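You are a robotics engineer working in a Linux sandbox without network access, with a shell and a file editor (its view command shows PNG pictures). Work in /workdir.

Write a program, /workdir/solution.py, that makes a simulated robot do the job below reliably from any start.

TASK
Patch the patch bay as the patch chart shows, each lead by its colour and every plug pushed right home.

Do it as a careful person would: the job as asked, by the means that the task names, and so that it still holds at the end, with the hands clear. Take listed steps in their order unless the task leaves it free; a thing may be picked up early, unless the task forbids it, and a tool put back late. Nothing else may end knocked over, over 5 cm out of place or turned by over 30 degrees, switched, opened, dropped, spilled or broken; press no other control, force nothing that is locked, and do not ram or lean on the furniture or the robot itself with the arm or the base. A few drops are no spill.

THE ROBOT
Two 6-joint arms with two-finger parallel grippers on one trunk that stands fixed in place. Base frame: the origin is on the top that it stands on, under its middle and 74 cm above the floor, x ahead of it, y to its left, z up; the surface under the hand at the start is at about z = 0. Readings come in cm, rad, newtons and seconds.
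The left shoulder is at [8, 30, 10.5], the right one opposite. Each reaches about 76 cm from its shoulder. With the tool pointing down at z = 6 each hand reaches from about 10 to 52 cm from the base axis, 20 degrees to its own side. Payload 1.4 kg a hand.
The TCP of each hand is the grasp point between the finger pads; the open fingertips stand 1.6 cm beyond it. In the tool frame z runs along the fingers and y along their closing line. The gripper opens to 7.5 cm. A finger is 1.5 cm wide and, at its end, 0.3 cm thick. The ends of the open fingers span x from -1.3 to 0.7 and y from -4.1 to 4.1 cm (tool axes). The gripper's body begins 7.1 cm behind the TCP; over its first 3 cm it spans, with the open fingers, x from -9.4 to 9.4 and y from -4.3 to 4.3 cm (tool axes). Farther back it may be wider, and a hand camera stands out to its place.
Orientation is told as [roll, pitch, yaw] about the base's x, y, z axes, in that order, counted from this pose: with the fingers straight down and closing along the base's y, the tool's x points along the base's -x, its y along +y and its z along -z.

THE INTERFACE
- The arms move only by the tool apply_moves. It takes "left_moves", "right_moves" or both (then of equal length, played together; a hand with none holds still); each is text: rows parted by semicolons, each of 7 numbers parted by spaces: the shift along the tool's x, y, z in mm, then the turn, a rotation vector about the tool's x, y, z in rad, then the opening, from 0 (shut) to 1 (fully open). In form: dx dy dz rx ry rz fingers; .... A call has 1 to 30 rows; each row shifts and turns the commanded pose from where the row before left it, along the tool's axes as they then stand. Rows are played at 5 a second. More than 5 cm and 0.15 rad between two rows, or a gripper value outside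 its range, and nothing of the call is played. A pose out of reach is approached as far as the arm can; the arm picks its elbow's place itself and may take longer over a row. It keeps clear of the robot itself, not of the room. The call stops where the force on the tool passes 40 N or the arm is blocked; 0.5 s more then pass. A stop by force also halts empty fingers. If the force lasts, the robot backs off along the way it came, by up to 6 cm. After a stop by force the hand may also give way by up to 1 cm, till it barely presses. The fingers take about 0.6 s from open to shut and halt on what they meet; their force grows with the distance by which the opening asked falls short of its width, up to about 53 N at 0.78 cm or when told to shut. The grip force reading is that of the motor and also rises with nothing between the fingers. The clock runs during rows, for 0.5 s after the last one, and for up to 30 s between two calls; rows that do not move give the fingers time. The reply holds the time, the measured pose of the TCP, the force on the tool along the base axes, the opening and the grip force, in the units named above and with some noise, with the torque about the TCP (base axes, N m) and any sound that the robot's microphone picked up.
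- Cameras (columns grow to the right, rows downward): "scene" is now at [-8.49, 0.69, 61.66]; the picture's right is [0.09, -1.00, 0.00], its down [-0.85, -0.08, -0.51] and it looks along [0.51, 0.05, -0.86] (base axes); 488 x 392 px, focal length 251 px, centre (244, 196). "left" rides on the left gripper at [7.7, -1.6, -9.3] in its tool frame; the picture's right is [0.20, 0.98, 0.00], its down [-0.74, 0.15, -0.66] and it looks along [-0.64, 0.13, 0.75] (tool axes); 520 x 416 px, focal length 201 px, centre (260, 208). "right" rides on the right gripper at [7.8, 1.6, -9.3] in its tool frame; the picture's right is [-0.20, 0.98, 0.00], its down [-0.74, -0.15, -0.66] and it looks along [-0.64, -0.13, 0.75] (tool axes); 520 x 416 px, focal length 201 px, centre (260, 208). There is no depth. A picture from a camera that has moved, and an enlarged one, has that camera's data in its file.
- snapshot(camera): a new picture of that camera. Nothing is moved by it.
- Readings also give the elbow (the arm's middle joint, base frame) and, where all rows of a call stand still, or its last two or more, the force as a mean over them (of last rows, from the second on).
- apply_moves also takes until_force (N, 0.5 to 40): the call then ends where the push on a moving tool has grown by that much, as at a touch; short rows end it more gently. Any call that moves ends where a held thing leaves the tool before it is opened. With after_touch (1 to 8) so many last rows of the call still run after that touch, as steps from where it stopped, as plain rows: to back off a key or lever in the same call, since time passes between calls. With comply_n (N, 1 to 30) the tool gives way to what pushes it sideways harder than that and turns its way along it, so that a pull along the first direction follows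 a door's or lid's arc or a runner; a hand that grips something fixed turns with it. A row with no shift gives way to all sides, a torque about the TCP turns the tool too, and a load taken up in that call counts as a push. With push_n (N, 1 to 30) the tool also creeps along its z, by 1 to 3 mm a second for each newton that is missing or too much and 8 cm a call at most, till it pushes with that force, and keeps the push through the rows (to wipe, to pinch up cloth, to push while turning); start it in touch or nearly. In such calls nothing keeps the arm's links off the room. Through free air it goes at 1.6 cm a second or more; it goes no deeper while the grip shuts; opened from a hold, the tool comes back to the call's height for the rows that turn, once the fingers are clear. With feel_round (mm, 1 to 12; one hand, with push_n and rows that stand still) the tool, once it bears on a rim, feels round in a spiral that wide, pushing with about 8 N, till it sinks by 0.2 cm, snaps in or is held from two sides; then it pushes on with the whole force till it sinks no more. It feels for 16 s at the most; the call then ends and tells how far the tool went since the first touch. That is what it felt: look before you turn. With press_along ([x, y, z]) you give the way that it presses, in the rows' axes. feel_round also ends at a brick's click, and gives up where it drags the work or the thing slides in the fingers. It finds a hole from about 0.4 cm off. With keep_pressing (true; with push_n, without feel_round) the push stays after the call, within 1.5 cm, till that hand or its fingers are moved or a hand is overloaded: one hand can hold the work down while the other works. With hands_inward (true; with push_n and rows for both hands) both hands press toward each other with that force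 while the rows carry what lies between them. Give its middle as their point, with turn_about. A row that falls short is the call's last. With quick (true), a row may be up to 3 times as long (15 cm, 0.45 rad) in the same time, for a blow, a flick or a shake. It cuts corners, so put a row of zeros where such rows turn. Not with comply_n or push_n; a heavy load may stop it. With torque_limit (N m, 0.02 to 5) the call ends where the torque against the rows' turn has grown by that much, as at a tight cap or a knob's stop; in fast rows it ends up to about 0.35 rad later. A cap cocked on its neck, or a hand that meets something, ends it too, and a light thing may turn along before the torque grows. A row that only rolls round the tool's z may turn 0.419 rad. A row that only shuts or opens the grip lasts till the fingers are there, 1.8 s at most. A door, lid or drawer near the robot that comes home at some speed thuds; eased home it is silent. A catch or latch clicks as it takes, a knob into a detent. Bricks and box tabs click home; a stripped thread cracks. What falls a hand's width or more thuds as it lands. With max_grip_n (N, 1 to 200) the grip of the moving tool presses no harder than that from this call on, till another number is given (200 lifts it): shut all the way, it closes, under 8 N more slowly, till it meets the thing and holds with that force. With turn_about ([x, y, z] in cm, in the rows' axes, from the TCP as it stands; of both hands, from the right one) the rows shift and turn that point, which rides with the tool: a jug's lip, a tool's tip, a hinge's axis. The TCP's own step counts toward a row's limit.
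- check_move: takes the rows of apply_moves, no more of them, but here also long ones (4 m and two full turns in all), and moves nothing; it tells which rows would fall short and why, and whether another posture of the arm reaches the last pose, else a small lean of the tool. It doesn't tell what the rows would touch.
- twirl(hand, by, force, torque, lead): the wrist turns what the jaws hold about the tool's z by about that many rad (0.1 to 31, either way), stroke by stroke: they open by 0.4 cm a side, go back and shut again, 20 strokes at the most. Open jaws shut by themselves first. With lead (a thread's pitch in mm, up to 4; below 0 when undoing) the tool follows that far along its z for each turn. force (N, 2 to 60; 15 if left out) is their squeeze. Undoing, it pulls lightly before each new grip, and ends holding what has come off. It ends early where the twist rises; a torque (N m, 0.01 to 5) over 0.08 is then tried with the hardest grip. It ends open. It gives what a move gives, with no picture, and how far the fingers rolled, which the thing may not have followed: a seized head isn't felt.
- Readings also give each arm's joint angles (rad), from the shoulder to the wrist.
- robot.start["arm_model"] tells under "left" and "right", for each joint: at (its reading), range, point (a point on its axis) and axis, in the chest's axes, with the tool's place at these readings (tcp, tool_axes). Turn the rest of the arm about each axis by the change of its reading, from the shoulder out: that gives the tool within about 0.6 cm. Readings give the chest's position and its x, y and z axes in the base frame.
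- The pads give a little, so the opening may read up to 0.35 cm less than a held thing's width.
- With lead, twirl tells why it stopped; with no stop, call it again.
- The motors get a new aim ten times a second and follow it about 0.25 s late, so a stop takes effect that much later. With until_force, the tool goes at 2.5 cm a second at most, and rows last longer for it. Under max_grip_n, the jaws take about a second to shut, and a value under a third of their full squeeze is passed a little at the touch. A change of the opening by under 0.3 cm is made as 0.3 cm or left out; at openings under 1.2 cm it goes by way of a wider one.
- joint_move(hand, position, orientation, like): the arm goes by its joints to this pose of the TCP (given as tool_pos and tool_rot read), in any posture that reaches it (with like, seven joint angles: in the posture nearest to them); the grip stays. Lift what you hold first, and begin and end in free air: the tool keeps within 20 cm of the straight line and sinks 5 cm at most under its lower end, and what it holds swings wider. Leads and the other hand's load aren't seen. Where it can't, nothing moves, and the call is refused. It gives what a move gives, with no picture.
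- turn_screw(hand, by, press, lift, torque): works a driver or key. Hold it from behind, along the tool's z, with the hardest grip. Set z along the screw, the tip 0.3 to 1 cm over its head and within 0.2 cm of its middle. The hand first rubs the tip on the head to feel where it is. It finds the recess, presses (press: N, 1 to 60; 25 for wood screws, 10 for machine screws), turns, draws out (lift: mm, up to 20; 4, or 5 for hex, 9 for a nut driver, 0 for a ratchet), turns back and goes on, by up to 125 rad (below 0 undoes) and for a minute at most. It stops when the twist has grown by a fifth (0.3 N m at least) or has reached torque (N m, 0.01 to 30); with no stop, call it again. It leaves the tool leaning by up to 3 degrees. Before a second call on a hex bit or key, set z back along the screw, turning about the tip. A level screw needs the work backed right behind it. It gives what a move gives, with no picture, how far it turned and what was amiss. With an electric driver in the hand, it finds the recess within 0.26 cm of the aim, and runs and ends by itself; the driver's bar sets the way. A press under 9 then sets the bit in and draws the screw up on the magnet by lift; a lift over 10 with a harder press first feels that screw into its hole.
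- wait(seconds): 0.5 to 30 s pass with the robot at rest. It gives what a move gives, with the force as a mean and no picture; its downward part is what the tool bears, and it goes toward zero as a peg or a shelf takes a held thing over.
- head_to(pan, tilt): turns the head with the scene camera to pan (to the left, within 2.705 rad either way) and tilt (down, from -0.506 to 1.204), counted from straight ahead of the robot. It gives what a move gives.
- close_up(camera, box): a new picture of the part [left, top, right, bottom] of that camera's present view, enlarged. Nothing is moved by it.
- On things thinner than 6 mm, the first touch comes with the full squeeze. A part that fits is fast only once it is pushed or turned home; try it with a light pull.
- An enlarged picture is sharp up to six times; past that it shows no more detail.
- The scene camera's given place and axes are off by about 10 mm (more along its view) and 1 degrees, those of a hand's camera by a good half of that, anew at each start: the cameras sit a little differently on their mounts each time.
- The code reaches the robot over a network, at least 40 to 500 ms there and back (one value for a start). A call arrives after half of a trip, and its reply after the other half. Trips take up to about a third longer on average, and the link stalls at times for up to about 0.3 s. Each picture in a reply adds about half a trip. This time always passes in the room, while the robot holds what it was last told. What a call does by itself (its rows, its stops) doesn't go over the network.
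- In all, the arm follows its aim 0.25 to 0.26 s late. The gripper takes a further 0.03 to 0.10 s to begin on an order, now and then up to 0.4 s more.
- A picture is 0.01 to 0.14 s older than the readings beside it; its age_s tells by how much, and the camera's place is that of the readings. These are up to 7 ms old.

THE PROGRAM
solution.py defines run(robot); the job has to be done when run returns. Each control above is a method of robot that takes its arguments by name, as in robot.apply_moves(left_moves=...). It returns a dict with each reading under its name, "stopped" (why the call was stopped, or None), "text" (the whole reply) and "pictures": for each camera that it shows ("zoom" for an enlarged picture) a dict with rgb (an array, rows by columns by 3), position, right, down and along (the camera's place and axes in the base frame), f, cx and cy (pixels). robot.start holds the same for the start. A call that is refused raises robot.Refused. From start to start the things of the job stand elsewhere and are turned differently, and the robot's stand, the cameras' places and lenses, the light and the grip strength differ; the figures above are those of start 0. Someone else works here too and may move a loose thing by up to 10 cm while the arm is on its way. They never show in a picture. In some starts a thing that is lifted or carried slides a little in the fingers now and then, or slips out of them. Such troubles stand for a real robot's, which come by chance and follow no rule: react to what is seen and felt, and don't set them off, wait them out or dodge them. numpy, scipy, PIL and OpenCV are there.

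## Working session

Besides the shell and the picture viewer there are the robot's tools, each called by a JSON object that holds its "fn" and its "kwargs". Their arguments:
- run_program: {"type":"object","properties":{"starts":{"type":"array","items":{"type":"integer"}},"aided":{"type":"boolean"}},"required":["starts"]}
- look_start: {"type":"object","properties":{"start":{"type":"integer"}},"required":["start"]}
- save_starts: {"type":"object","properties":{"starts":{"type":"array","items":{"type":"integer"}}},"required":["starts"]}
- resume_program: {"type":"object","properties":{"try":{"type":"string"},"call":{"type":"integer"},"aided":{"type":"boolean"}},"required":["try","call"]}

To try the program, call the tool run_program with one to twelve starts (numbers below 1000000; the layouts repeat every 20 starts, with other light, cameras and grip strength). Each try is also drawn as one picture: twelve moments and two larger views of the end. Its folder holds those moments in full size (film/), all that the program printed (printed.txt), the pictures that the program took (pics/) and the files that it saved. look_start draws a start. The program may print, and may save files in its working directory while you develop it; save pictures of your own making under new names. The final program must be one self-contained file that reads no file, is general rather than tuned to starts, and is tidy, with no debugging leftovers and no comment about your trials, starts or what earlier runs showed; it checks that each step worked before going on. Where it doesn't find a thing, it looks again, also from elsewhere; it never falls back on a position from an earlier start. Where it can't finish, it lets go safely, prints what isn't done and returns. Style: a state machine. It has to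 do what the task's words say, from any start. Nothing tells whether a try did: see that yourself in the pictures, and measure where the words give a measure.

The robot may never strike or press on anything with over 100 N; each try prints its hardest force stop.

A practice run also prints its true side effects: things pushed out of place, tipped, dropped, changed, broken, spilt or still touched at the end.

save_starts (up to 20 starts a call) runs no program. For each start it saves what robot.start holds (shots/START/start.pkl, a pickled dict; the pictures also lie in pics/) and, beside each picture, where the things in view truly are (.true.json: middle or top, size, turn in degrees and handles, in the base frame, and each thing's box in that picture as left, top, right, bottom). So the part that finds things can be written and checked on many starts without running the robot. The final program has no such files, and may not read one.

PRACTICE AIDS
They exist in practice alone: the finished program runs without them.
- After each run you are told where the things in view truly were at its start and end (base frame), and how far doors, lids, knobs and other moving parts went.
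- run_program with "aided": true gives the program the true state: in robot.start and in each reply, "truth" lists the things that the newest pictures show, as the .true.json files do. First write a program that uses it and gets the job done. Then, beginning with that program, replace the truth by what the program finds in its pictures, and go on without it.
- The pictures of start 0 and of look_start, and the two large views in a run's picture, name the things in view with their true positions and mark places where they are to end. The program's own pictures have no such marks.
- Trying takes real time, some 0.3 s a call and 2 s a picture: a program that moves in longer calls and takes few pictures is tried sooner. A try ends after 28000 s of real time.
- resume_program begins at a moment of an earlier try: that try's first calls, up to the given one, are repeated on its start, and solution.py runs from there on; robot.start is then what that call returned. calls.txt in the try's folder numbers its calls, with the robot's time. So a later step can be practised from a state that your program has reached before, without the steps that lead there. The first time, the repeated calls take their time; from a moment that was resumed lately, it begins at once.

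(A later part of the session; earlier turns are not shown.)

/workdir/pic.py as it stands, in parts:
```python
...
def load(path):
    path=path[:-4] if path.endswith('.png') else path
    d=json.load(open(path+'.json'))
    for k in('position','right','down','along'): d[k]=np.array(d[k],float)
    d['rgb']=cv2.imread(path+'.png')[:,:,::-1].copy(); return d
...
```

```bash
cd /workdir; ls; cat lib0.py; echo ------; cat kin2.py; echo -----; cat t.py; echo; cat runs/011_start0/log.txt | tail -60
```

```text
kin.py
kin2.py
lib0.py
mont.py
mt.py
pic.py
pics
runs
shots
solution.py
start0
t.py
v
import numpy as np, time
from scipy.spatial.transform import Rotation as Rot
R0=np.diag([-1.,1,-1])
def rv(v): return Rot.from_rotvec(v).as_matrix()
def tool(yaw,pitch):
    """heading yaw (deg), fingers pitched outward by pitch (deg)"""
    return rv([0,0,np.radians(yaw)])@rv([0,-np.radians(pitch),0])@R0
class Arm:
    def __init__(s,robot,hand):
        s.robot,s.hand=robot,hand; s.take(robot.start); s.open=1.0
    def take(s,r):
        s.r=r; s.p=np.array(r[s.hand+'_tool_pos']); s.R=Rot.from_euler('xyz',r[s.hand+'_tool_rot']).as_matrix()@R0
    def rows(s,p,R,step=3.0,turn=0.12,n=1):
        w=Rot.from_matrix(s.R.T@R).as_rotvec(); d=np.array(p)-s.p
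        n=max(n,int(np.ceil(np.linalg.norm(d)/step)),int(np.ceil(np.linalg.norm(w)/turn)))
        out=[];Rc=s.R
        for i in range(n):
            out.append(np.r_[Rc.T@d/n*10,w/n,s.open]); Rc=Rc@rv(w/n)
        return out
    def play(s,rows,**k):
        r=s.robot.apply_moves(**{s.hand+'_moves':';'.join(' '.join(f'{x:.4f}' for x in r) for r in rows)},**k)
        s.take(r); return r
    def go(s,p,R=None,step=3.0,turn=0.12,n=1,**k):
        R=s.R if R is None else R
        rows=s.rows(p,R,step,turn,n)
        for i in range(0,len(rows),30): r=s.play(rows[i:i+30],**k)
        s.show('go',p,R); return r
    def grip(s,o,**k):
        s.open=o; r=s.play([np.r_[np.zeros(6),o]]*2,**k); s.show('grip'); return r
    def show(s,t,p=None,R=None):
        r=s.r;h=s.hand
        e='' if p is None else f' err {np.round(s.p-p,2)} {np.round(np.degrees(Rot.from_matrix(s.R@R.T).as_rotvec()),1)}'
        ex=[l for l in r['text'].split('\n') if not any(l.startswith(x) for x in ('clock','left_','right_','chest','head','left joints','right joints'))]
        log(f"{r['clock']:.1f} {h} {t} p {s.p}{e} F {r[h+'_force']} gap {r[h+'_finger_gap']} {r[h+'_grip_force']} q {r[h+'_joint angles']} {r['stopped']} {ex}")
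def zoom(robot,cam,pic,P,half):
    d=np.array(P)-pic['position']; z=d@pic['along']
    u=pic['cx']+pic['f']*(d@pic['right'])/z; v=pic['cy']+pic['f']*(d@pic['down'])/z
    h=half*pic['f']/z; H,W=pic['rgb'].shape[:2]
    return robot.close_up(camera=cam,box=[int(max(0,u-h*W/H)),int(max(0,v-h)),int(min(W,u+h*W/H)),int(min(H,v+h))])
def check(robot,A,poses):
    rows=[];p,R=A.p,A.R
    for P,Q in poses:
        rows.append(np.r_[R.T@(np.array(P)-p)*10,Rot.from_matrix(R.T@Q).as_rotvec(),A.open]); p,R=np.array(P),Q
    return robot.check_move(**{A.hand+'_moves':';'.join(' '.join(f'{x:.4f}' for x in r) for r in rows)})['text']
def tr(r,name):
    for t in r.get('truth',[]):
        if name in t['name']: log("   ",t)
def get(r,name):
    return [t for t in r.get('truth',[]) if name in t['name']]
def snap(robot,A):
    r=robot.snapshot(camera=A.hand); return r['pictures'][A.hand],r
def near(r,name,p):
    return min((np.array(t['centre']) for t in get(r,name)),key=lambda c:np.linalg.norm(c-p))
_LOG=open('log.txt','w')
def log(*a): print(*a,file=_LOG,flush=True)
------
import numpy as np
from kin import *
L1=26.4; FX,FZ=24.5,6.0; L2=np.hypot(FX,FZ); L4=7.4; LT=16.63
RNG=np.array([[-2.583,3.019],[-1.536,2.059],[0.035,3.054],[-1.536,1.536],[0.035,3.107],[-2.059,2.059]])
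def ik(hand,p,R):
    sg=1 if hand=='left' else -1
    z=R[:,2]; W=p-LT*z-4.395*R[:,0]-np.array([6,30*sg,10.5])
    az=np.arctan2(W[1],W[0]); er=np.array([np.cos(az),np.sin(az),0]); et=np.array([-er[1],er[0],0])
    zr,zt=z@er,z@et
    pit=np.arctan2(-z[2],zr)
    j5=np.arcsin(np.clip(zt,-1,1))
    r=np.hypot(W[0],W[1])-2-L4*np.cos(pit); h=W[2]+L4*np.sin(pit)
    D=np.hypot(r,h)
    c=(D*D+L1*L1-L2*L2)/(2*D*L1)
    if abs(c)>1: return None,-(D-L1-L2)/25 if D>30 else -1
    a1=np.arctan2(h,r)+np.arccos(c)
    q2=np.pi/2-a1
    fr,fh=r-L1*np.cos(a1),h-L1*np.sin(a1)
    fp=np.arctan2(FZ,FX)-np.arctan2(fh,fr)
    q3=fp-q2+np.pi/2
    q4=pit-fp
    n=-np.sin(pit)*er-np.cos(pit)*np.array([0,0,1.])
    y0=np.cross(z,n)
    q6=np.arctan2(R[:,0]@y0,R[:,0]@n)
    q=np.array([-sg*az,q2,q3,q4,np.pi/2+sg*j5,-sg*q6])
    return q,min((q-RNG[:,0]).min(),(RNG[:,1]-q).min())
def grasp(yaw,a):
    d=np.array([np.cos(yaw),np.sin(yaw),0]); up=np.array([0,0,1.])
    z=np.sin(a)*d-np.cos(a)*up; x=np.cos(a)*d+np.sin(a)*up
    return np.c_[x,np.cross(z,x),z]
if __name__=='__main__':
    d,K=load(); np.set_printoptions(precision=3,suppress=True)
    for h in K:
        q=np.array([0.4,0.3,1.4,0.9,1.2,0.5]); print(ik(h,*K[h].fk(q)))
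    print('max a by tip yaw (left arm), margin .1')
    yaws=range(0,360,15)
    print(' '*12,' '.join(f'{y:3d}' for y in yaws))
    for p in [(15,0),(20,0),(20,10),(15,15),(25,20),(35,20),(42,20),(20,30),(30,30),(40,30),(30,45),(42,43),(20,-10),(20,-20)]:
        o=[]
        for y in yaws:
            ok=[a for a in range(-30,66,5) if ik('left',np.r_[p,1.0],grasp(np.radians(y),np.radians(a)))[1]>0.1]
            o.append(f'{max(ok):3d}' if ok else '  .')
        print(f'{str(p):12s}',' '.join(o))
    print('insertion: min beta by heading')
    hs=range(-120,61,15)
    print(' '*16,' '.join(f'{y:4d}' for y in hs))
    for p in [(32,10),(32,0),(32,-10),(40,10),(40,0),(40,-10),(43,-12)]:
      for z in (7,13):
        o=[]
        for y in hs:
            ok=[a for a in range(0,66,5) if ik('left',np.r_[p,z],grasp(np.radians(y+180),-np.radians(a)))[1]>0.1]
            o.append(f'{min(ok):4d}' if ok else '   .')
        print(f'{str(p):12s}{z:4d}',' '.join(o))
-----
def run(robot):
    rng=np.random.default_rng(robot.start['left_tool_pos'][0].__hash__()%1000)
    L=Arm(robot,'left'); R=tool(-45,30)
    L.go([32,18,16],R); P0=np.array([37,-4,14.]); L.go(P0,R); L.go(P0,R)
    def path(pts):
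        rows=[];prev=np.zeros(3)
        for p in pts: rows.append(np.r_[L.R.T@(p-prev)*10,0,0,0,1]); prev=p
        L.play(rows)
    rad=np.array([.707,-.707,0]); tan=np.array([.707,.707,0]); up=np.array([0,0,1.])
    for mode in ('plain','lift','liftside','dither','dither2'):
        errs=[]
        for k in range(6):
            T=L.p+rng.uniform(-.3,.3,3); e=[]
            for it in range(3):
                d=T-L.p
                if mode=='plain': path([d])
                elif mode=='lift': path([d+1.2*up,d+1.2*up,d+0.4*up,d])
                elif mode=='liftside':
                    o=1.0*up+0.6*tan-0.5*rad; path([d+o,d+o,d+o/3,d])
                elif mode=='dither':
                    o=0.7*up+0.6*tan-0.5*rad; path([d+o,d+o,d-.7*o,d-.7*o,d+.4*o,d+.4*o,d-.2*o,d])
                elif mode=='dither2':
                    o=0.7*up+0.6*tan-0.5*rad; path([d+o,d-o,d+.8*o,d-.6*o,d+.4*o,d-.2*o,d])
                e.append(np.round([(L.p-T)@rad*10,(L.p-T)@tan*10,(L.p-T)@up*10],1))
            log(mode,*e,L.r['left_force']); errs.append(e)
        log(mode,'rms',np.sqrt((np.array(errs)[1:]**2).mean(0)).round(2).tolist())

2.2 left go p [32.08 18.23 15.98] err [ 0.08  0.23 -0.02] [0.4 0.5 1.1] F [1.0, 1.4, 0.7] gap 7.5 0.1 q [0.365, -0.225, 0.0, 1.916, 0.97, 1.377, -0.354] None []
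4.5 left go p [36.44 -4.17 14.34] err [-0.56 -0.17  0.34] [-0.9 -0.7 -1.4] F [-6.6, 8.9, -5.7] gap 7.5 0.1 q [0.845, 0.389, 0.0, 1.333, 0.878, 1.587, 0.033] None []
5.3 left go p [36.82 -4.14 13.94] err [-0.18 -0.14 -0.06] [ 0.3  0.  -0.3] F [-5.2, 5.5, -4.4] gap 7.5 0.0 q [0.843, 0.421, 0.0, 1.295, 0.906, 1.6, 0.044] None []
plain [ 2.2 -1.3  1.8] [-0.  -0.8 -3. ] [-0.   0.6 -3.2] [-1.2, 0.0, -0.2]
plain [-1.2  1.   1.8] [-1.2  0.7  1.8] [-1.2 -0.7  1.8] [-5.0, 5.8, -2.0]
plain [0.2 2.8 0. ] [ 0.   0.7 -0.1] [0.1 0.6 0. ] [-2.6, 3.4, -0.7]
plain [-0.5 -1.8 -1.7] [ 1.4 -0.9  1. ] [ 1.4 -0.4  1.1] [-0.5, -0.3, 1.0]
plain [0.8 0.8 1. ] [-0.5  0.8 -1.8] [-0.5  0.3 -1.7] [-0.9, 0.8, -1.2]
plain [0.8 0.6 1.5] [-0.3  0.4 -1.8] [-0.3 -0.1 -1.9] [1.6, -1.3, 0.6]
plain rms [[0.78, 1.62, 1.37], [0.86, 0.72, 1.46], [0.87, 0.47, 1.48]]
lift [-0.2 -0.9  4.7] [ 0.6 -0.8  0.9] [-0.3 -0.3 -1.4] [3.1, -3.1, 2.1]
lift [0.3 0.4 5. ] [ 0.  -0.6 -0.7] [-0.2 -0.4 -2.1] [0.6, -0.3, 1.5]
lift [-0.3  1.9  1.5] [ 0.4 -0.4  0.5] [-0.2  0.  -0.1] [4.2, -5.2, 3.8]
lift [-0.6 -0.2 -2.3] [ 0.2 -0.4  1.4] [ 1.   0.3 -0.3] [4.5, -4.5, 3.8]
lift [-0.8 -0.6  0.3] [ 0.6 -0.5  0.1] [-0.7  0.  -2.2] [2.4, -3.1, 3.7]
lift [-0.3 -0.8 -1.5] [ 0.1 -0.5  0.5] [-0.  -0.3 -0.2] [1.0, -1.2, 2.2]
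lift rms [[0.5, 0.98, 2.64], [0.34, 0.49, 0.77], [0.56, 0.26, 1.37]]
liftside [ 0.1  4.2 -4. ] [-3.2  0.4 -1.7] [ 0.8 -0.4  7. ] [-3.3, 4.5, -0.8]
liftside [-1.  -0.7  0.5] [ 0.1  0.2 -0.1] [ 0.7 -0.7  0.9] [0.7, -0.4, 1.3]
liftside [ 1.5  0.5 -2.7] [-0.6  0.5 -2.4] [-1.6  0.1 -0.2] [-1.9, 2.8, -1.4]
liftside [0.6 0.4 2. ] [2.  0.1 0.3] [ 0.2 -0.1 -1.5] [3.0, -2.1, 2.6]
liftside [0.  0.3 2.1] [0.2 0.2 1.1] [ 0.5 -0.6  0.5] [2.3, -1.5, 1.7]
liftside [-0.9 -1.4 -2. ] [-2.9  1.  -3.1] [0.4 0.8 5.3] [-2.9, 2.9, -0.1]
liftside rms [[0.94, 0.77, 2.0], [1.6, 0.52, 1.83], [0.84, 0.55, 2.51]]
dither [ 1.2 -0.8 -7.9] [-0.9 -0.7  0.3] [ 0.9 -0.1  2.3] [-1.8, 1.9, -1.7]
dither [ 1.7 -0.4  1.6] [0.2 0.6 2.2] [ 0.  -0.7 -1.1] [0.5, -0.7, 0.0]
dither [-2.   0.6 -3.2] [-0.7  0.9  0. ] [ 0.4 -1.1 -0.3] [-2.5, 2.2, -2.2]
dither [-0.4 -0.2  1.4] [1.3 0.1 1.1] [0.9 0.1 1.3] [0.5, -0.7, 0.3]
dither [-0.6  0.1 -0.5] [-1.6  0.9 -0.7] [-0.4 -1.1 -0.8] [-1.8, 1.8, -0.7]
dither [3.1 0.1 1.7] [ 0.1 -0.3 -0.5] [-0.2  0.6 -0.3] [-0.2, -0.1, -1.9]
dither rms [[1.84, 0.34, 1.89], [0.98, 0.64, 1.17], [0.48, 0.81, 0.86]]
dither2 [-3.2 -0.5 -3.3] [-0.3  0.5  0.8] [ 0.1  0.3 -0.3] [-0.3, 2.1, -1.6]
dither2 [ 0.3 -1.  -1.4] [-0.   0.9 -0.5] [ 0.2 -0.   0.7] [-0.8, 1.5, -0.7]
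dither2 [ 0.7 -0.4  2.1] [ 1.7 -0.1  1.1] [ 0.1  0.6 -1. ] [3.7, -4.0, 2.2]
dither2 [-1.8 -0.5  1.2] [-1.1  0.7 -2.3] [ 0.2 -0.2 -1.2] [-1.5, 2.0, -1.2]
dither2 [-0.4 -0.2  0.8] [ 0.4  0.2 -0.1] [0.8 0.9 0.1] [3.1, -3.5, 1.6]
dither2 [-0.3  0.3 -1.7] [ 0.2 -0.9  0.6] [1.1 0.3 1.9] [1.4, -1.6, 0.2]
dither2 rms [[0.9, 0.55, 1.51], [0.93, 0.66, 1.19], [0.62, 0.51, 1.14]]
```

```bash
cd /workdir; tail -50 runs/011_start7/log.txt; cat pic.py mt.py; ls runs runs/010_start0 runs/010_start0/pics
```

```text
2.4 left go p [32.09 18.23 16.07] err [0.09 0.23 0.07] [0.1 0.3 0.9] F [4.9, -1.2, 3.2] gap 7.49 0.1 q [0.36, -0.227, 0.0, 1.918, 0.969, 1.37, -0.36] None []
5.0 left go p [36.59 -4.16 14.2 ] err [-0.41 -0.16  0.2 ] [-0.7 -0.7 -0.9] F [-2.1, 5.6, -2.0] gap 7.49 0.2 q [0.845, 0.396, 0.0, 1.326, 0.881, 1.593, 0.037] None []
6.2 left go p [36.81 -4.19 13.92] err [-0.19 -0.19 -0.08] [-0.   0.1 -0.5] F [-5.2, 6.6, -3.3] gap 7.49 0.0 q [0.841, 0.421, 0.0, 1.297, 0.902, 1.593, 0.044] None []
plain [ 0.1 -1.   0.1] [ 0.2 -0.5  0.3] [0.3 0.6 0.1] [-2.4, 1.6, -1.3]
plain [-1.5 -0.3 -1.3] [0.3 0.  1.6] [0.6 0.3 2. ] [-0.9, 0.7, 0.8]
plain [ 0.3 -0.5 -0.4] [ 0.3  0.6 -0.2] [ 0.3  0.6 -0.2] [-1.7, 0.0, -0.8]
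plain [-1.9 -0.5  1.8] [-1.5 -0.2 -1.5] [-0.4  0.  -2.2] [-4.8, 4.0, -3.6]
plain [2.1 1.2 1.2] [2.  0.7 1.4] [ 0.1  0.2 -3.1] [2.7, -2.5, 2.6]
plain [-1.5  1.7  0.8] [-1.6  0.9  0.6] [-1.4  0.2 -0.5] [-4.0, 4.9, -2.4]
plain rms [[1.59, 0.99, 1.2], [1.34, 0.58, 1.2], [0.72, 0.33, 1.94]]
lift [ 2.8 -1.6  2.1] [ 0.7 -1.4 -5.7] [ 0.2 -0.  -0.2] [4.2, -4.1, 2.5]
lift [ 0.7  1.4 -0.8] [-0.5 -0.4 -1.3] [-0.8 -0.2  0.4] [4.5, -3.5, 2.6]
lift [ 0.6 -0.1 -1.7] [-0.3 -0.1  0.2] [0.8 0.3 2.8] [8.1, -8.1, 4.1]
lift [-0.1  0.1  1. ] [-0.2 -0.3 -0.5] [0.5 0.4 1.2] [4.0, -4.5, 2.9]
lift [-0.9  0.   3.2] [0.4 0.2 2. ] [-0.1 -0.2 -1. ] [2.2, -1.9, 1.7]
lift [-0.5 -1.  -0.1] [0.1 0.2 1.7] [-0.4 -0.5 -2. ] [2.3, -2.9, 1.2]
lift rms [[0.62, 0.77, 1.72], [0.33, 0.26, 1.33], [0.58, 0.34, 1.7]]
liftside [-2.4  2.  -1. ] [0.3 0.5 1.7] [1.8 0.1 2.2] [0.5, 0.8, 0.0]
liftside [-2.1  0.4 -1.7] [ 1.1 -0.6  2.6] [ 1.7 -0.5 -0.4] [2.1, -0.7, 4.1]
liftside [ 0.2  0.9 -4.2] [-2.6 -0.1 -4.3] [-0.4 -0.5  6. ] [-1.5, 3.0, -1.3]
liftside [0.1 0.3 1.1] [ 1.6 -0.   1.2] [ 1.6 -0.4 -1. ] [1.1, 0.5, 2.1]
liftside [-0.3  0.5 -4.5] [-1.7 -0.3 -1.1] [-0.2 -0.5  3.8] [-2.0, 5.5, -1.4]
liftside [ 1.2 -0.1 -1.3] [ 0.3  0.3 -1.5] [-0.3  0.1 -1.2] [4.1, -2.6, 2.6]
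liftside rms [[1.09, 0.51, 2.96], [1.64, 0.33, 2.46], [1.07, 0.43, 3.26]]
dither [-1.  -1.7 -0.2] [-0.5 -0.4  0.1] [0.5 1.2 0.3] [-1.9, 3.8, -3.3]
dither [ 2.4 -0.4  3.1] [-0.5  0.7 -2.2] [-2.2 -0.2 -2.7] [-0.9, 1.1, -1.2]
dither [-0.1 -0.7  1.9] [1.9 0.4 2.3] [ 0.4 -0.8 -0.9] [1.2, -1.3, 0.1]
dither [ 0.3 -0.5 -0.2] [-0.4  1.9 -0.5] [-1.5 -0.5 -0.6] [0.9, 0.1, -0.3]
dither [ 0.9 -0.8  2.1] [0.8 0.1 0. ] [0.  1.3 0.8] [3.7, -3.9, 3.3]
dither [-3.3 -0.2 -3.1] [ 0.   0.1 -2.8] [ 0.  -0.5  1.6] [-2.5, 2.1, -2.2]
dither rms [[1.87, 0.56, 2.34], [0.97, 0.93, 1.91], [1.2, 0.76, 1.53]]
dither2 [ 0.5 -1.  -0.9] [-0.   0.3 -0.7] [ 1.1 -0.3  1.8] [0.3, -1.0, -0.3]
dither2 [ 1.1  0.4 -0.6] [ 0.1 -0.   0.6] [ 0.2 -0.1  0.9] [1.1, -0.3, 0.0]
dither2 [-0.4 -0.1 -0.6] [-0.6  0.4 -0.1] [-1.3 -0.1 -0.6] [1.3, -1.0, 1.0]
dither2 [ 1.2  0.2 -0.3] [ 0.6 -0.4  0.5] [0.7 0.3 1.1] [2.4, -1.4, 2.5]
dither2 [ 0.  -0.1  0.8] [-0.9  0.6 -1.1] [-1.9 -0.4 -0.7] [-1.8, 1.5, -0.8]
dither2 [ 2.4 -0.8  1.5] [ 0.4  0.7 -1.5] [-1.   0.  -0.7] [-3.1, 3.1, -3.3]
dither2 rms [[1.31, 0.41, 0.86], [0.58, 0.48, 0.9], [1.17, 0.23, 0.82]]
import json, numpy as np, cv2
def load(path):
    path=path[:-4] if path.endswith('.png') else path
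    d=json.load(open(path+'.json'))
    for k in('position','right','down','along'): d[k]=np.array(d[k],float)
    d['rgb']=cv2.imread(path+'.png')[:,:,::-1].copy(); return d
def ray(p,u,v): return p['right']*(u-p['cx'])/p['f']+p['down']*(v-p['cy'])/p['f']+p['along']
def onz(p,u,v,z):
    r=ray(p,u,v); return p['position']+r*(z-p['position'][2])/r[2]
def proj(p,P):
    d=np.asarray(P,float)-p['position']; z=d@p['along']
    return np.stack([p['cx']+p['f']*(d@p['right'])/z,p['cy']+p['f']*(d@p['down'])/z],-1)
#!/usr/bin/env python3
"""mt.py out cols scale files... : montage"""
import sys, cv2, numpy as np, os
out, cols, sc = sys.argv[1], int(sys.argv[2]), float(sys.argv[3])
ims=[]
for f in sys.argv[4:]:
    im=cv2.imread(f)
    im=cv2.resize(im,None,fx=sc,fy=sc,interpolation=cv2.INTER_AREA if sc<1 else cv2.INTER_CUBIC)
    cv2.putText(im,os.path.basename(f)[:-4],(3,14),0,0.45,(0,255,255),1)
    ims.append(im)
H=max(i.shape[0] for i in ims); W=max(i.shape[1] for i in ims)
rows=(len(ims)+cols-1)//cols
M=np.zeros((rows*H,cols*W,3),np.uint8)
for k,i in enumerate(ims):
    M[(k//cols)*H:(k//cols)*H+i.shape[0],(k%cols)*W:(k%cols)*W+i.shape[1]]=i
cv2.imwrite(out,M)
runs:
002_start1
003_start0
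004_start0
005_start0
006_start0
007_start0
008_start0
009_start0
010_start0
010_start1
010_start2
010_start3
010_start4
010_start5
010_start6
010_start7
010_start8
010_start9
011_start0
011_start7

runs/010_start0:
calls.txt
film
film.png
pics
printed.txt
solution.py
truth.json

runs/010_start0/pics:
000_left.json
000_left.png
000_right.json
000_right.png
000_scene.json
000_scene.png
004_scene.json
004_scene.png
005_zoom.json
005_zoom.png
006_zoom.json
006_zoom.png
007_zoom.json
007_zoom.png
008_zoom.json
008_zoom.png
010_left.json
010_left.png
```

```bash
cd /workdir; python mt.py v/a.png 3 1 runs/010_start0/pics/{004_scene,005_zoom,006_zoom,007_zoom,008_zoom,010_left}.png; ls runs/009_start0/pics runs/006_start0/pics | grep png | tr '\n' ' '; cat runs/009_start0/solution.py | sed -n '/^def run/,$p'; python -c "
import json
t=json.load(open('runs/010_start0/truth.json')); print(type(t)); print(json.dumps(t)[:3500])"
```

```text
000_left.png 000_right.png 000_scene.png 035_left.png 036_zoom.png 040_left.png 041_zoom.png 043_left.png 044_zoom.png 046_zoom.png 049_zoom.png 050_left.png 051_zoom.png 055_right.png 057_zoom.png 058_right.png 060_zoom.png 061_right.png 000_left.png 000_right.png 000_scene.png 010_zoom.png 015_left.png 016_zoom.png 020_left.png 021_zoom.png 022_zoom.png 029_left.png 030_zoom.png 033_left.png 036_left.png 038_left.png 040_left.png 041_zoom.png 042_zoom.png 045_left.png 046_zoom.png 051_zoom.png def run(robot):
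    t0=time.time()
    L=Arm(robot,'left'); Rr=Arm(robot,'right'); sc=robot.start['pictures']['scene']
    r=one(robot,Rr,L,[29.1,-27.3,0.7],173,hole(0,4),'green',1)
    print(time.time()-t0)
<class 'list'>
[{"name": "red lead", "centre": [45.4, 23.0, 0.3], "corners": [[39.1, 21.2, 0.7], [47.5, 17.0, 0.2], [49.9, 25.1, 0.2], [44.4, 28.5, 0.2]], "top_z": 0.7}, {"name": "red plug", "centre": [35.0, 24.9, 0.7], "size": [1.4, 1.4, 7.2], "yaw": -80.0, "tilt": 90, "foot_top_z": [0.0, 1.4]}, {"name": "red plug", "centre": [35.7, 20.6, 0.7], "size": [1.4, 1.4, 7.2], "yaw": -80.0, "tilt": 90, "foot_top_z": [0.0, 1.4]}, {"name": "blue lead", "centre": [33.9, 16.0, 0.3], "corners": [[25.7, 17.6, 0.7], [38.7, 11.6, 0.2], [40.5, 14.4, 0.2], [27.6, 21.5, 0.7]], "top_z": 0.7}, {"name": "blue plug", "centre": [24.6, 23.0, 0.7], "size": [1.4, 1.4, 7.2], "yaw": -116.0, "tilt": 90, "foot_top_z": [0.0, 1.4]}, {"name": "blue plug", "centre": [22.7, 19.1, 0.7], "size": [1.4, 1.4, 7.2], "yaw": -116.0, "tilt": 90, "foot_top_z": [0.0, 1.4]}, {"name": "yellow lead", "centre": [27.5, -20.2, 0.3], "corners": [[19.3, -21.2, 0.7], [33.9, -22.6, 0.2], [34.1, -19.1, 0.2], [19.9, -16.9, 0.7]], "top_z": 0.7}, {"name": "yellow plug", "centre": [16.5, -16.4, 0.7], "size": [1.4, 1.4, 7.2], "yaw": -98.0, "tilt": 90, "foot_top_z": [0.0, 1.4]}, {"name": "yellow plug", "centre": [15.9, -20.7, 0.7], "size": [1.4, 1.4, 7.2], "yaw": -98.0, "tilt": 90, "foot_top_z": [0.0, 1.4]}, {"name": "green lead", "centre": [40.2, -30.8, 0.3], "corners": [[32.0, -32.0, 0.7], [46.1, -33.2, 0.2], [46.6, -29.7, 0.2], [32.5, -27.7, 0.7]], "top_z": 0.7}, {"name": "green plug", "centre": [29.1, -27.3, 0.7], "size": [1.4, 1.4, 7.2], "yaw": -97.0, "tilt": 90, "foot_top_z": [0.0, 1.4]}, {"name": "green plug", "centre": [28.6, -31.6, 0.7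], "size": [1.4, 1.4, 7.2], "yaw": -97.0, "tilt": 90, "foot_top_z": [0.0, 1.4]}, {"name": "white lead", "centre": [43.0, 34.5, 0.3], "corners": [[34.8, 35.4, 0.7], [48.1, 30.7, 0.2], [49.4, 34.0, 0.2], [36.3, 39.5, 0.7]], "top_z": 0.7}, {"name": "white plug", "centre": [33.2, 40.7, 0.7], "size": [1.4, 1.4, 7.2], "yaw": -111.0, "tilt": 90, "foot_top_z": [0.0, 1.4]}, {"name": "white plug", "centre": [31.6, 36.6, 0.7], "size": [1.4, 1.4, 7.2], "yaw": -111.0, "tilt": 90, "foot_top_z": [0.0, 1.4]}, {"name": "guitar bridge", "centre": [30.5, -39.0, 0.7], "size": [1.4, 8.8, 1.4], "yaw": -90.0, "tilt": 0, "foot_top_z": [0.0, 1.4]}, {"name": "patch bay", "centre": [34.7, 0.1, 3.0], "size": [27.6, 13.4, 5.9], "yaw": -91.0, "tilt": 0, "foot_top_z": [0.0, 5.9]}]
```

View /workdir/v/a.png

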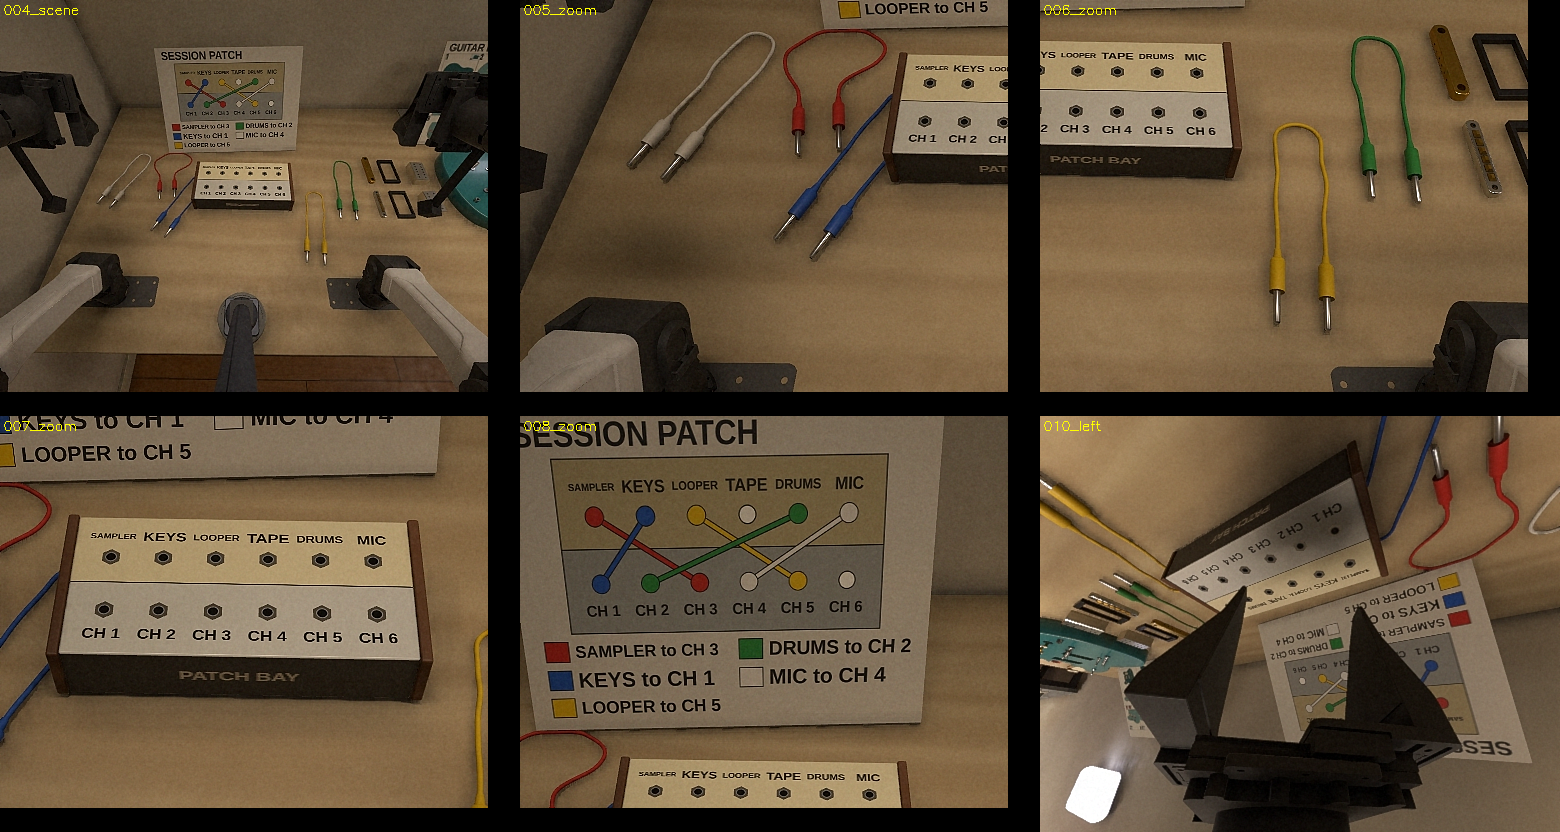

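```bash
cd /workdir; sed -n '/^_LOG/,$p' runs/009_start0/solution.py; diff <(sed -n '1,/^_LOG/p' runs/009_start0/solution.py) lib0.py | head -80; ls runs/009_start0; python mt.py v/a.png 4 0.8 runs/009_start0/pics/{035_left,036_zoom,040_left,041_zoom,043_left,044_zoom,046_zoom,049_zoom,050_left,051_zoom,055_right,057_zoom}.png
```

```text
34c34
<         print(f"{r['clock']:.1f} {h} {t} p {s.p}{e} F {r[h+'_force']} gap {r[h+'_finger_gap']} {r[h+'_grip_force']} q {r[h+'_joint angles']} {r['stopped']} {ex}")
---
>         log(f"{r['clock']:.1f} {h} {t} p {s.p}{e} F {r[h+'_force']} gap {r[h+'_finger_gap']} {r[h+'_grip_force']} q {r[h+'_joint angles']} {r['stopped']} {ex}")
47c47
<         if name in t['name']: print('   ',t)
---
>         if name in t['name']: log("   ",t)
54,103c54,55
< def hole(row,col):
<     a=np.radians(-1.2); ex=np.array([np.cos(a),np.sin(a),0]); ey=np.array([-ex[1],ex[0],0])
<     return np.array([34.7,0.1,5.8])+ex*(2.5 if row==0 else -2.5)+ey*(10-4*col)
< def one(robot,A,B,c,yaw,H,name,sg):
<     sc=robot.start['pictures']['scene']
<     A.open=0.4
<     d=np.array([np.cos(np.radians(yaw)),np.sin(np.radians(yaw)),0])
<     pin=np.array(c)+2.1*d
<     R=tool(yaw+180,0)
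<     g=pin-1.0*R[:,2]+0.6*R[:,0]
<     A.go(g+[0,0,9],R)
<     A.go(g+[0,0,3.5],R); A.go(g+[0,0,1],R,step=1)
<     A.go(g+[0,0,-1],R,step=0.3,until_force=6)
<     A.grip(0)
<     A.go(g+[0,0,9],R,step=2)
<     RA=tool(90*sg,25); A.go([23,-2*sg,14],RA,step=2)
<     r=zoom(robot,'scene',sc,A.p,16); c=near(r,name+' plug',A.p); tr(r,name)
<     p=A.R[:,0]; print('plug in A',A.R.T@(c-A.p))
<     th=np.radians(30); y=-A.R[:,1]
<     z=np.cos(th)*p-np.sin(th)*np.cross(y,p); RB=np.c_[np.cross(y,z),y,z]
<     gB=c-1.3*p
<     B.open=0.45
<     B.go([26,16*sg,22],tool(-50*sg,60))
<     B.go(gB-3*RB[:,0]-3*RB[:,2],RB); B.go(gB-3*RB[:,0]-3*RB[:,2],RB)
<     pic,r=snap(robot,B); zoom(robot,B.hand,pic,c,5)
<     B.go(gB-2*RB[:,0],RB); B.go(gB,RB,step=0.7); B.go(gB,RB,step=0.7)
<     pic,r=snap(robot,B); zoom(robot,B.hand,pic,c,5)
<     zoom(robot,'scene',sc,A.p+[3,0,0],12)
<     B.grip(0); A.grip(0.35)
<     A.go(A.p-6*A.R[:,2]+3*A.R[:,0]); A.go([30,-25*sg,22],tool(10*sg,40))
<     pic,r=snap(robot,B); zoom(robot,B.hand,pic,c,5)
<     c=near(r,name+' plug',B.p); print('plug in B',B.R.T@(c-B.p))
<     R=tool(-45*sg,30)
<     B.go(H+[0,0,9],R,step=2); B.go(H+[0,0,7],R)
<     for i in range(3):
<         pic,r=snap(robot,B); c=near(r,name+' plug',B.p); tr(r,name+' plug')
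<         B.go(B.p+H+[0,0,4.4]-c,R)
<     pic,r=snap(robot,B); zoom(robot,B.hand,pic,H+[0,0,1.5],4); tr(r,name+' plug')
<     zoom(robot,'scene',sc,H+[3,0,2],16)
<     r=B.play([np.r_[np.zeros(6),0]]*2,push_n=20,feel_round=5,press_along=list(B.R.T@[0,0,-1.])); B.show('push')
<     pic,r=snap(robot,B); zoom(robot,B.hand,pic,H+[0,0,1.5],4); tr(r,name+' plug')
<     B.grip(0.3)
<     B.go(B.p+[0,0,8]-2*B.R[:,2]); B.go([30,25*sg,22],tool(-10*sg,40))
<     r=zoom(robot,'scene',sc,[36,-8*sg,3],22); tr(r,name)
<     return r
< def run(robot):
<     t0=time.time()
<     L=Arm(robot,'left'); Rr=Arm(robot,'right'); sc=robot.start['pictures']['scene']
<     r=one(robot,Rr,L,[29.1,-27.3,0.7],173,hole(0,4),'green',1)
<     print(time.time()-t0)
---
> _LOG=open('log.txt','w')
> def log(*a): print(*a,file=_LOG,flush=True)
calls.txt
film
film.png
pics
printed.txt
solution.py[ WARN:0@0.006] global loadsave.cpp:275 findDecoder imread_('runs/009_start0/pics/035_left.png'): can't open/read file: check file path/integrity
Traceback (most recent call last):
  File "/workdir/mt.py", line 8, in <module>
    im=cv2.resize(im,None,fx=sc,fy=sc,interpolation=cv2.INTER_AREA if sc<1 else cv2.INTER_CUBIC)
cv2.error: OpenCV(4.12.0) /io/opencv/modules/imgproc/src/resize.cpp:4208: error: (-215:Assertion failed) !ssize.empty() in function 'resize'
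```

View /workdir/v/a.png

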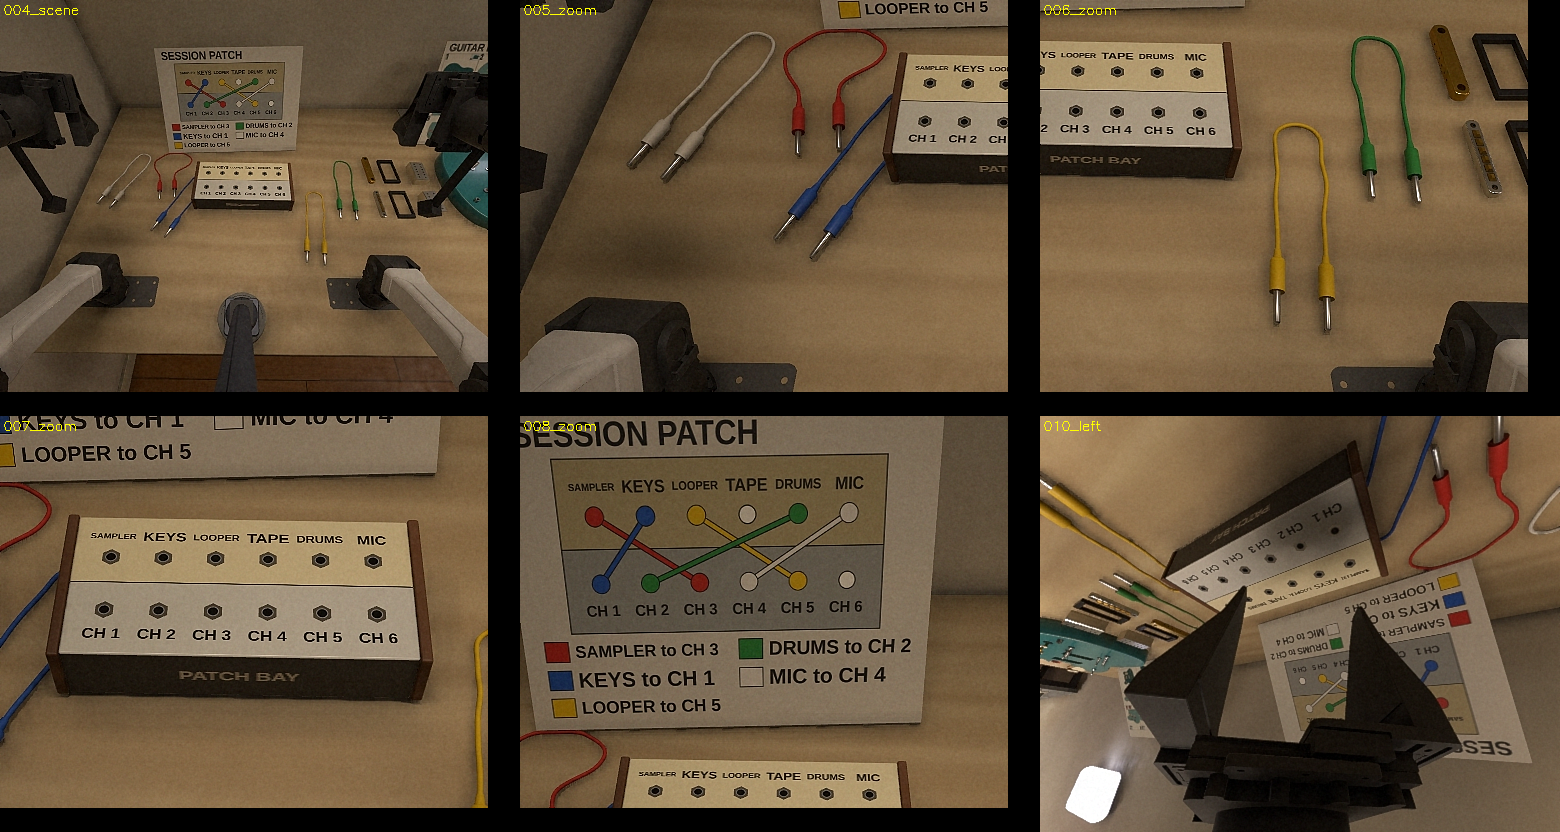

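```bash
cd /workdir; ls runs/009_start0/pics | grep png | tr '\n' ' '; python mt.py v/b.png 4 0.8 $(ls runs/009_start0/pics/*.png | tail -12)
```

```text
000_left.png 000_right.png 000_scene.png 010_zoom.png 015_left.png 016_zoom.png 020_left.png 021_zoom.png 022_zoom.png 029_left.png 030_zoom.png 033_left.png 036_left.png 038_left.png 040_left.png 041_zoom.png 042_zoom.png 045_left.png 046_zoom.png 051_zoom.png 
```

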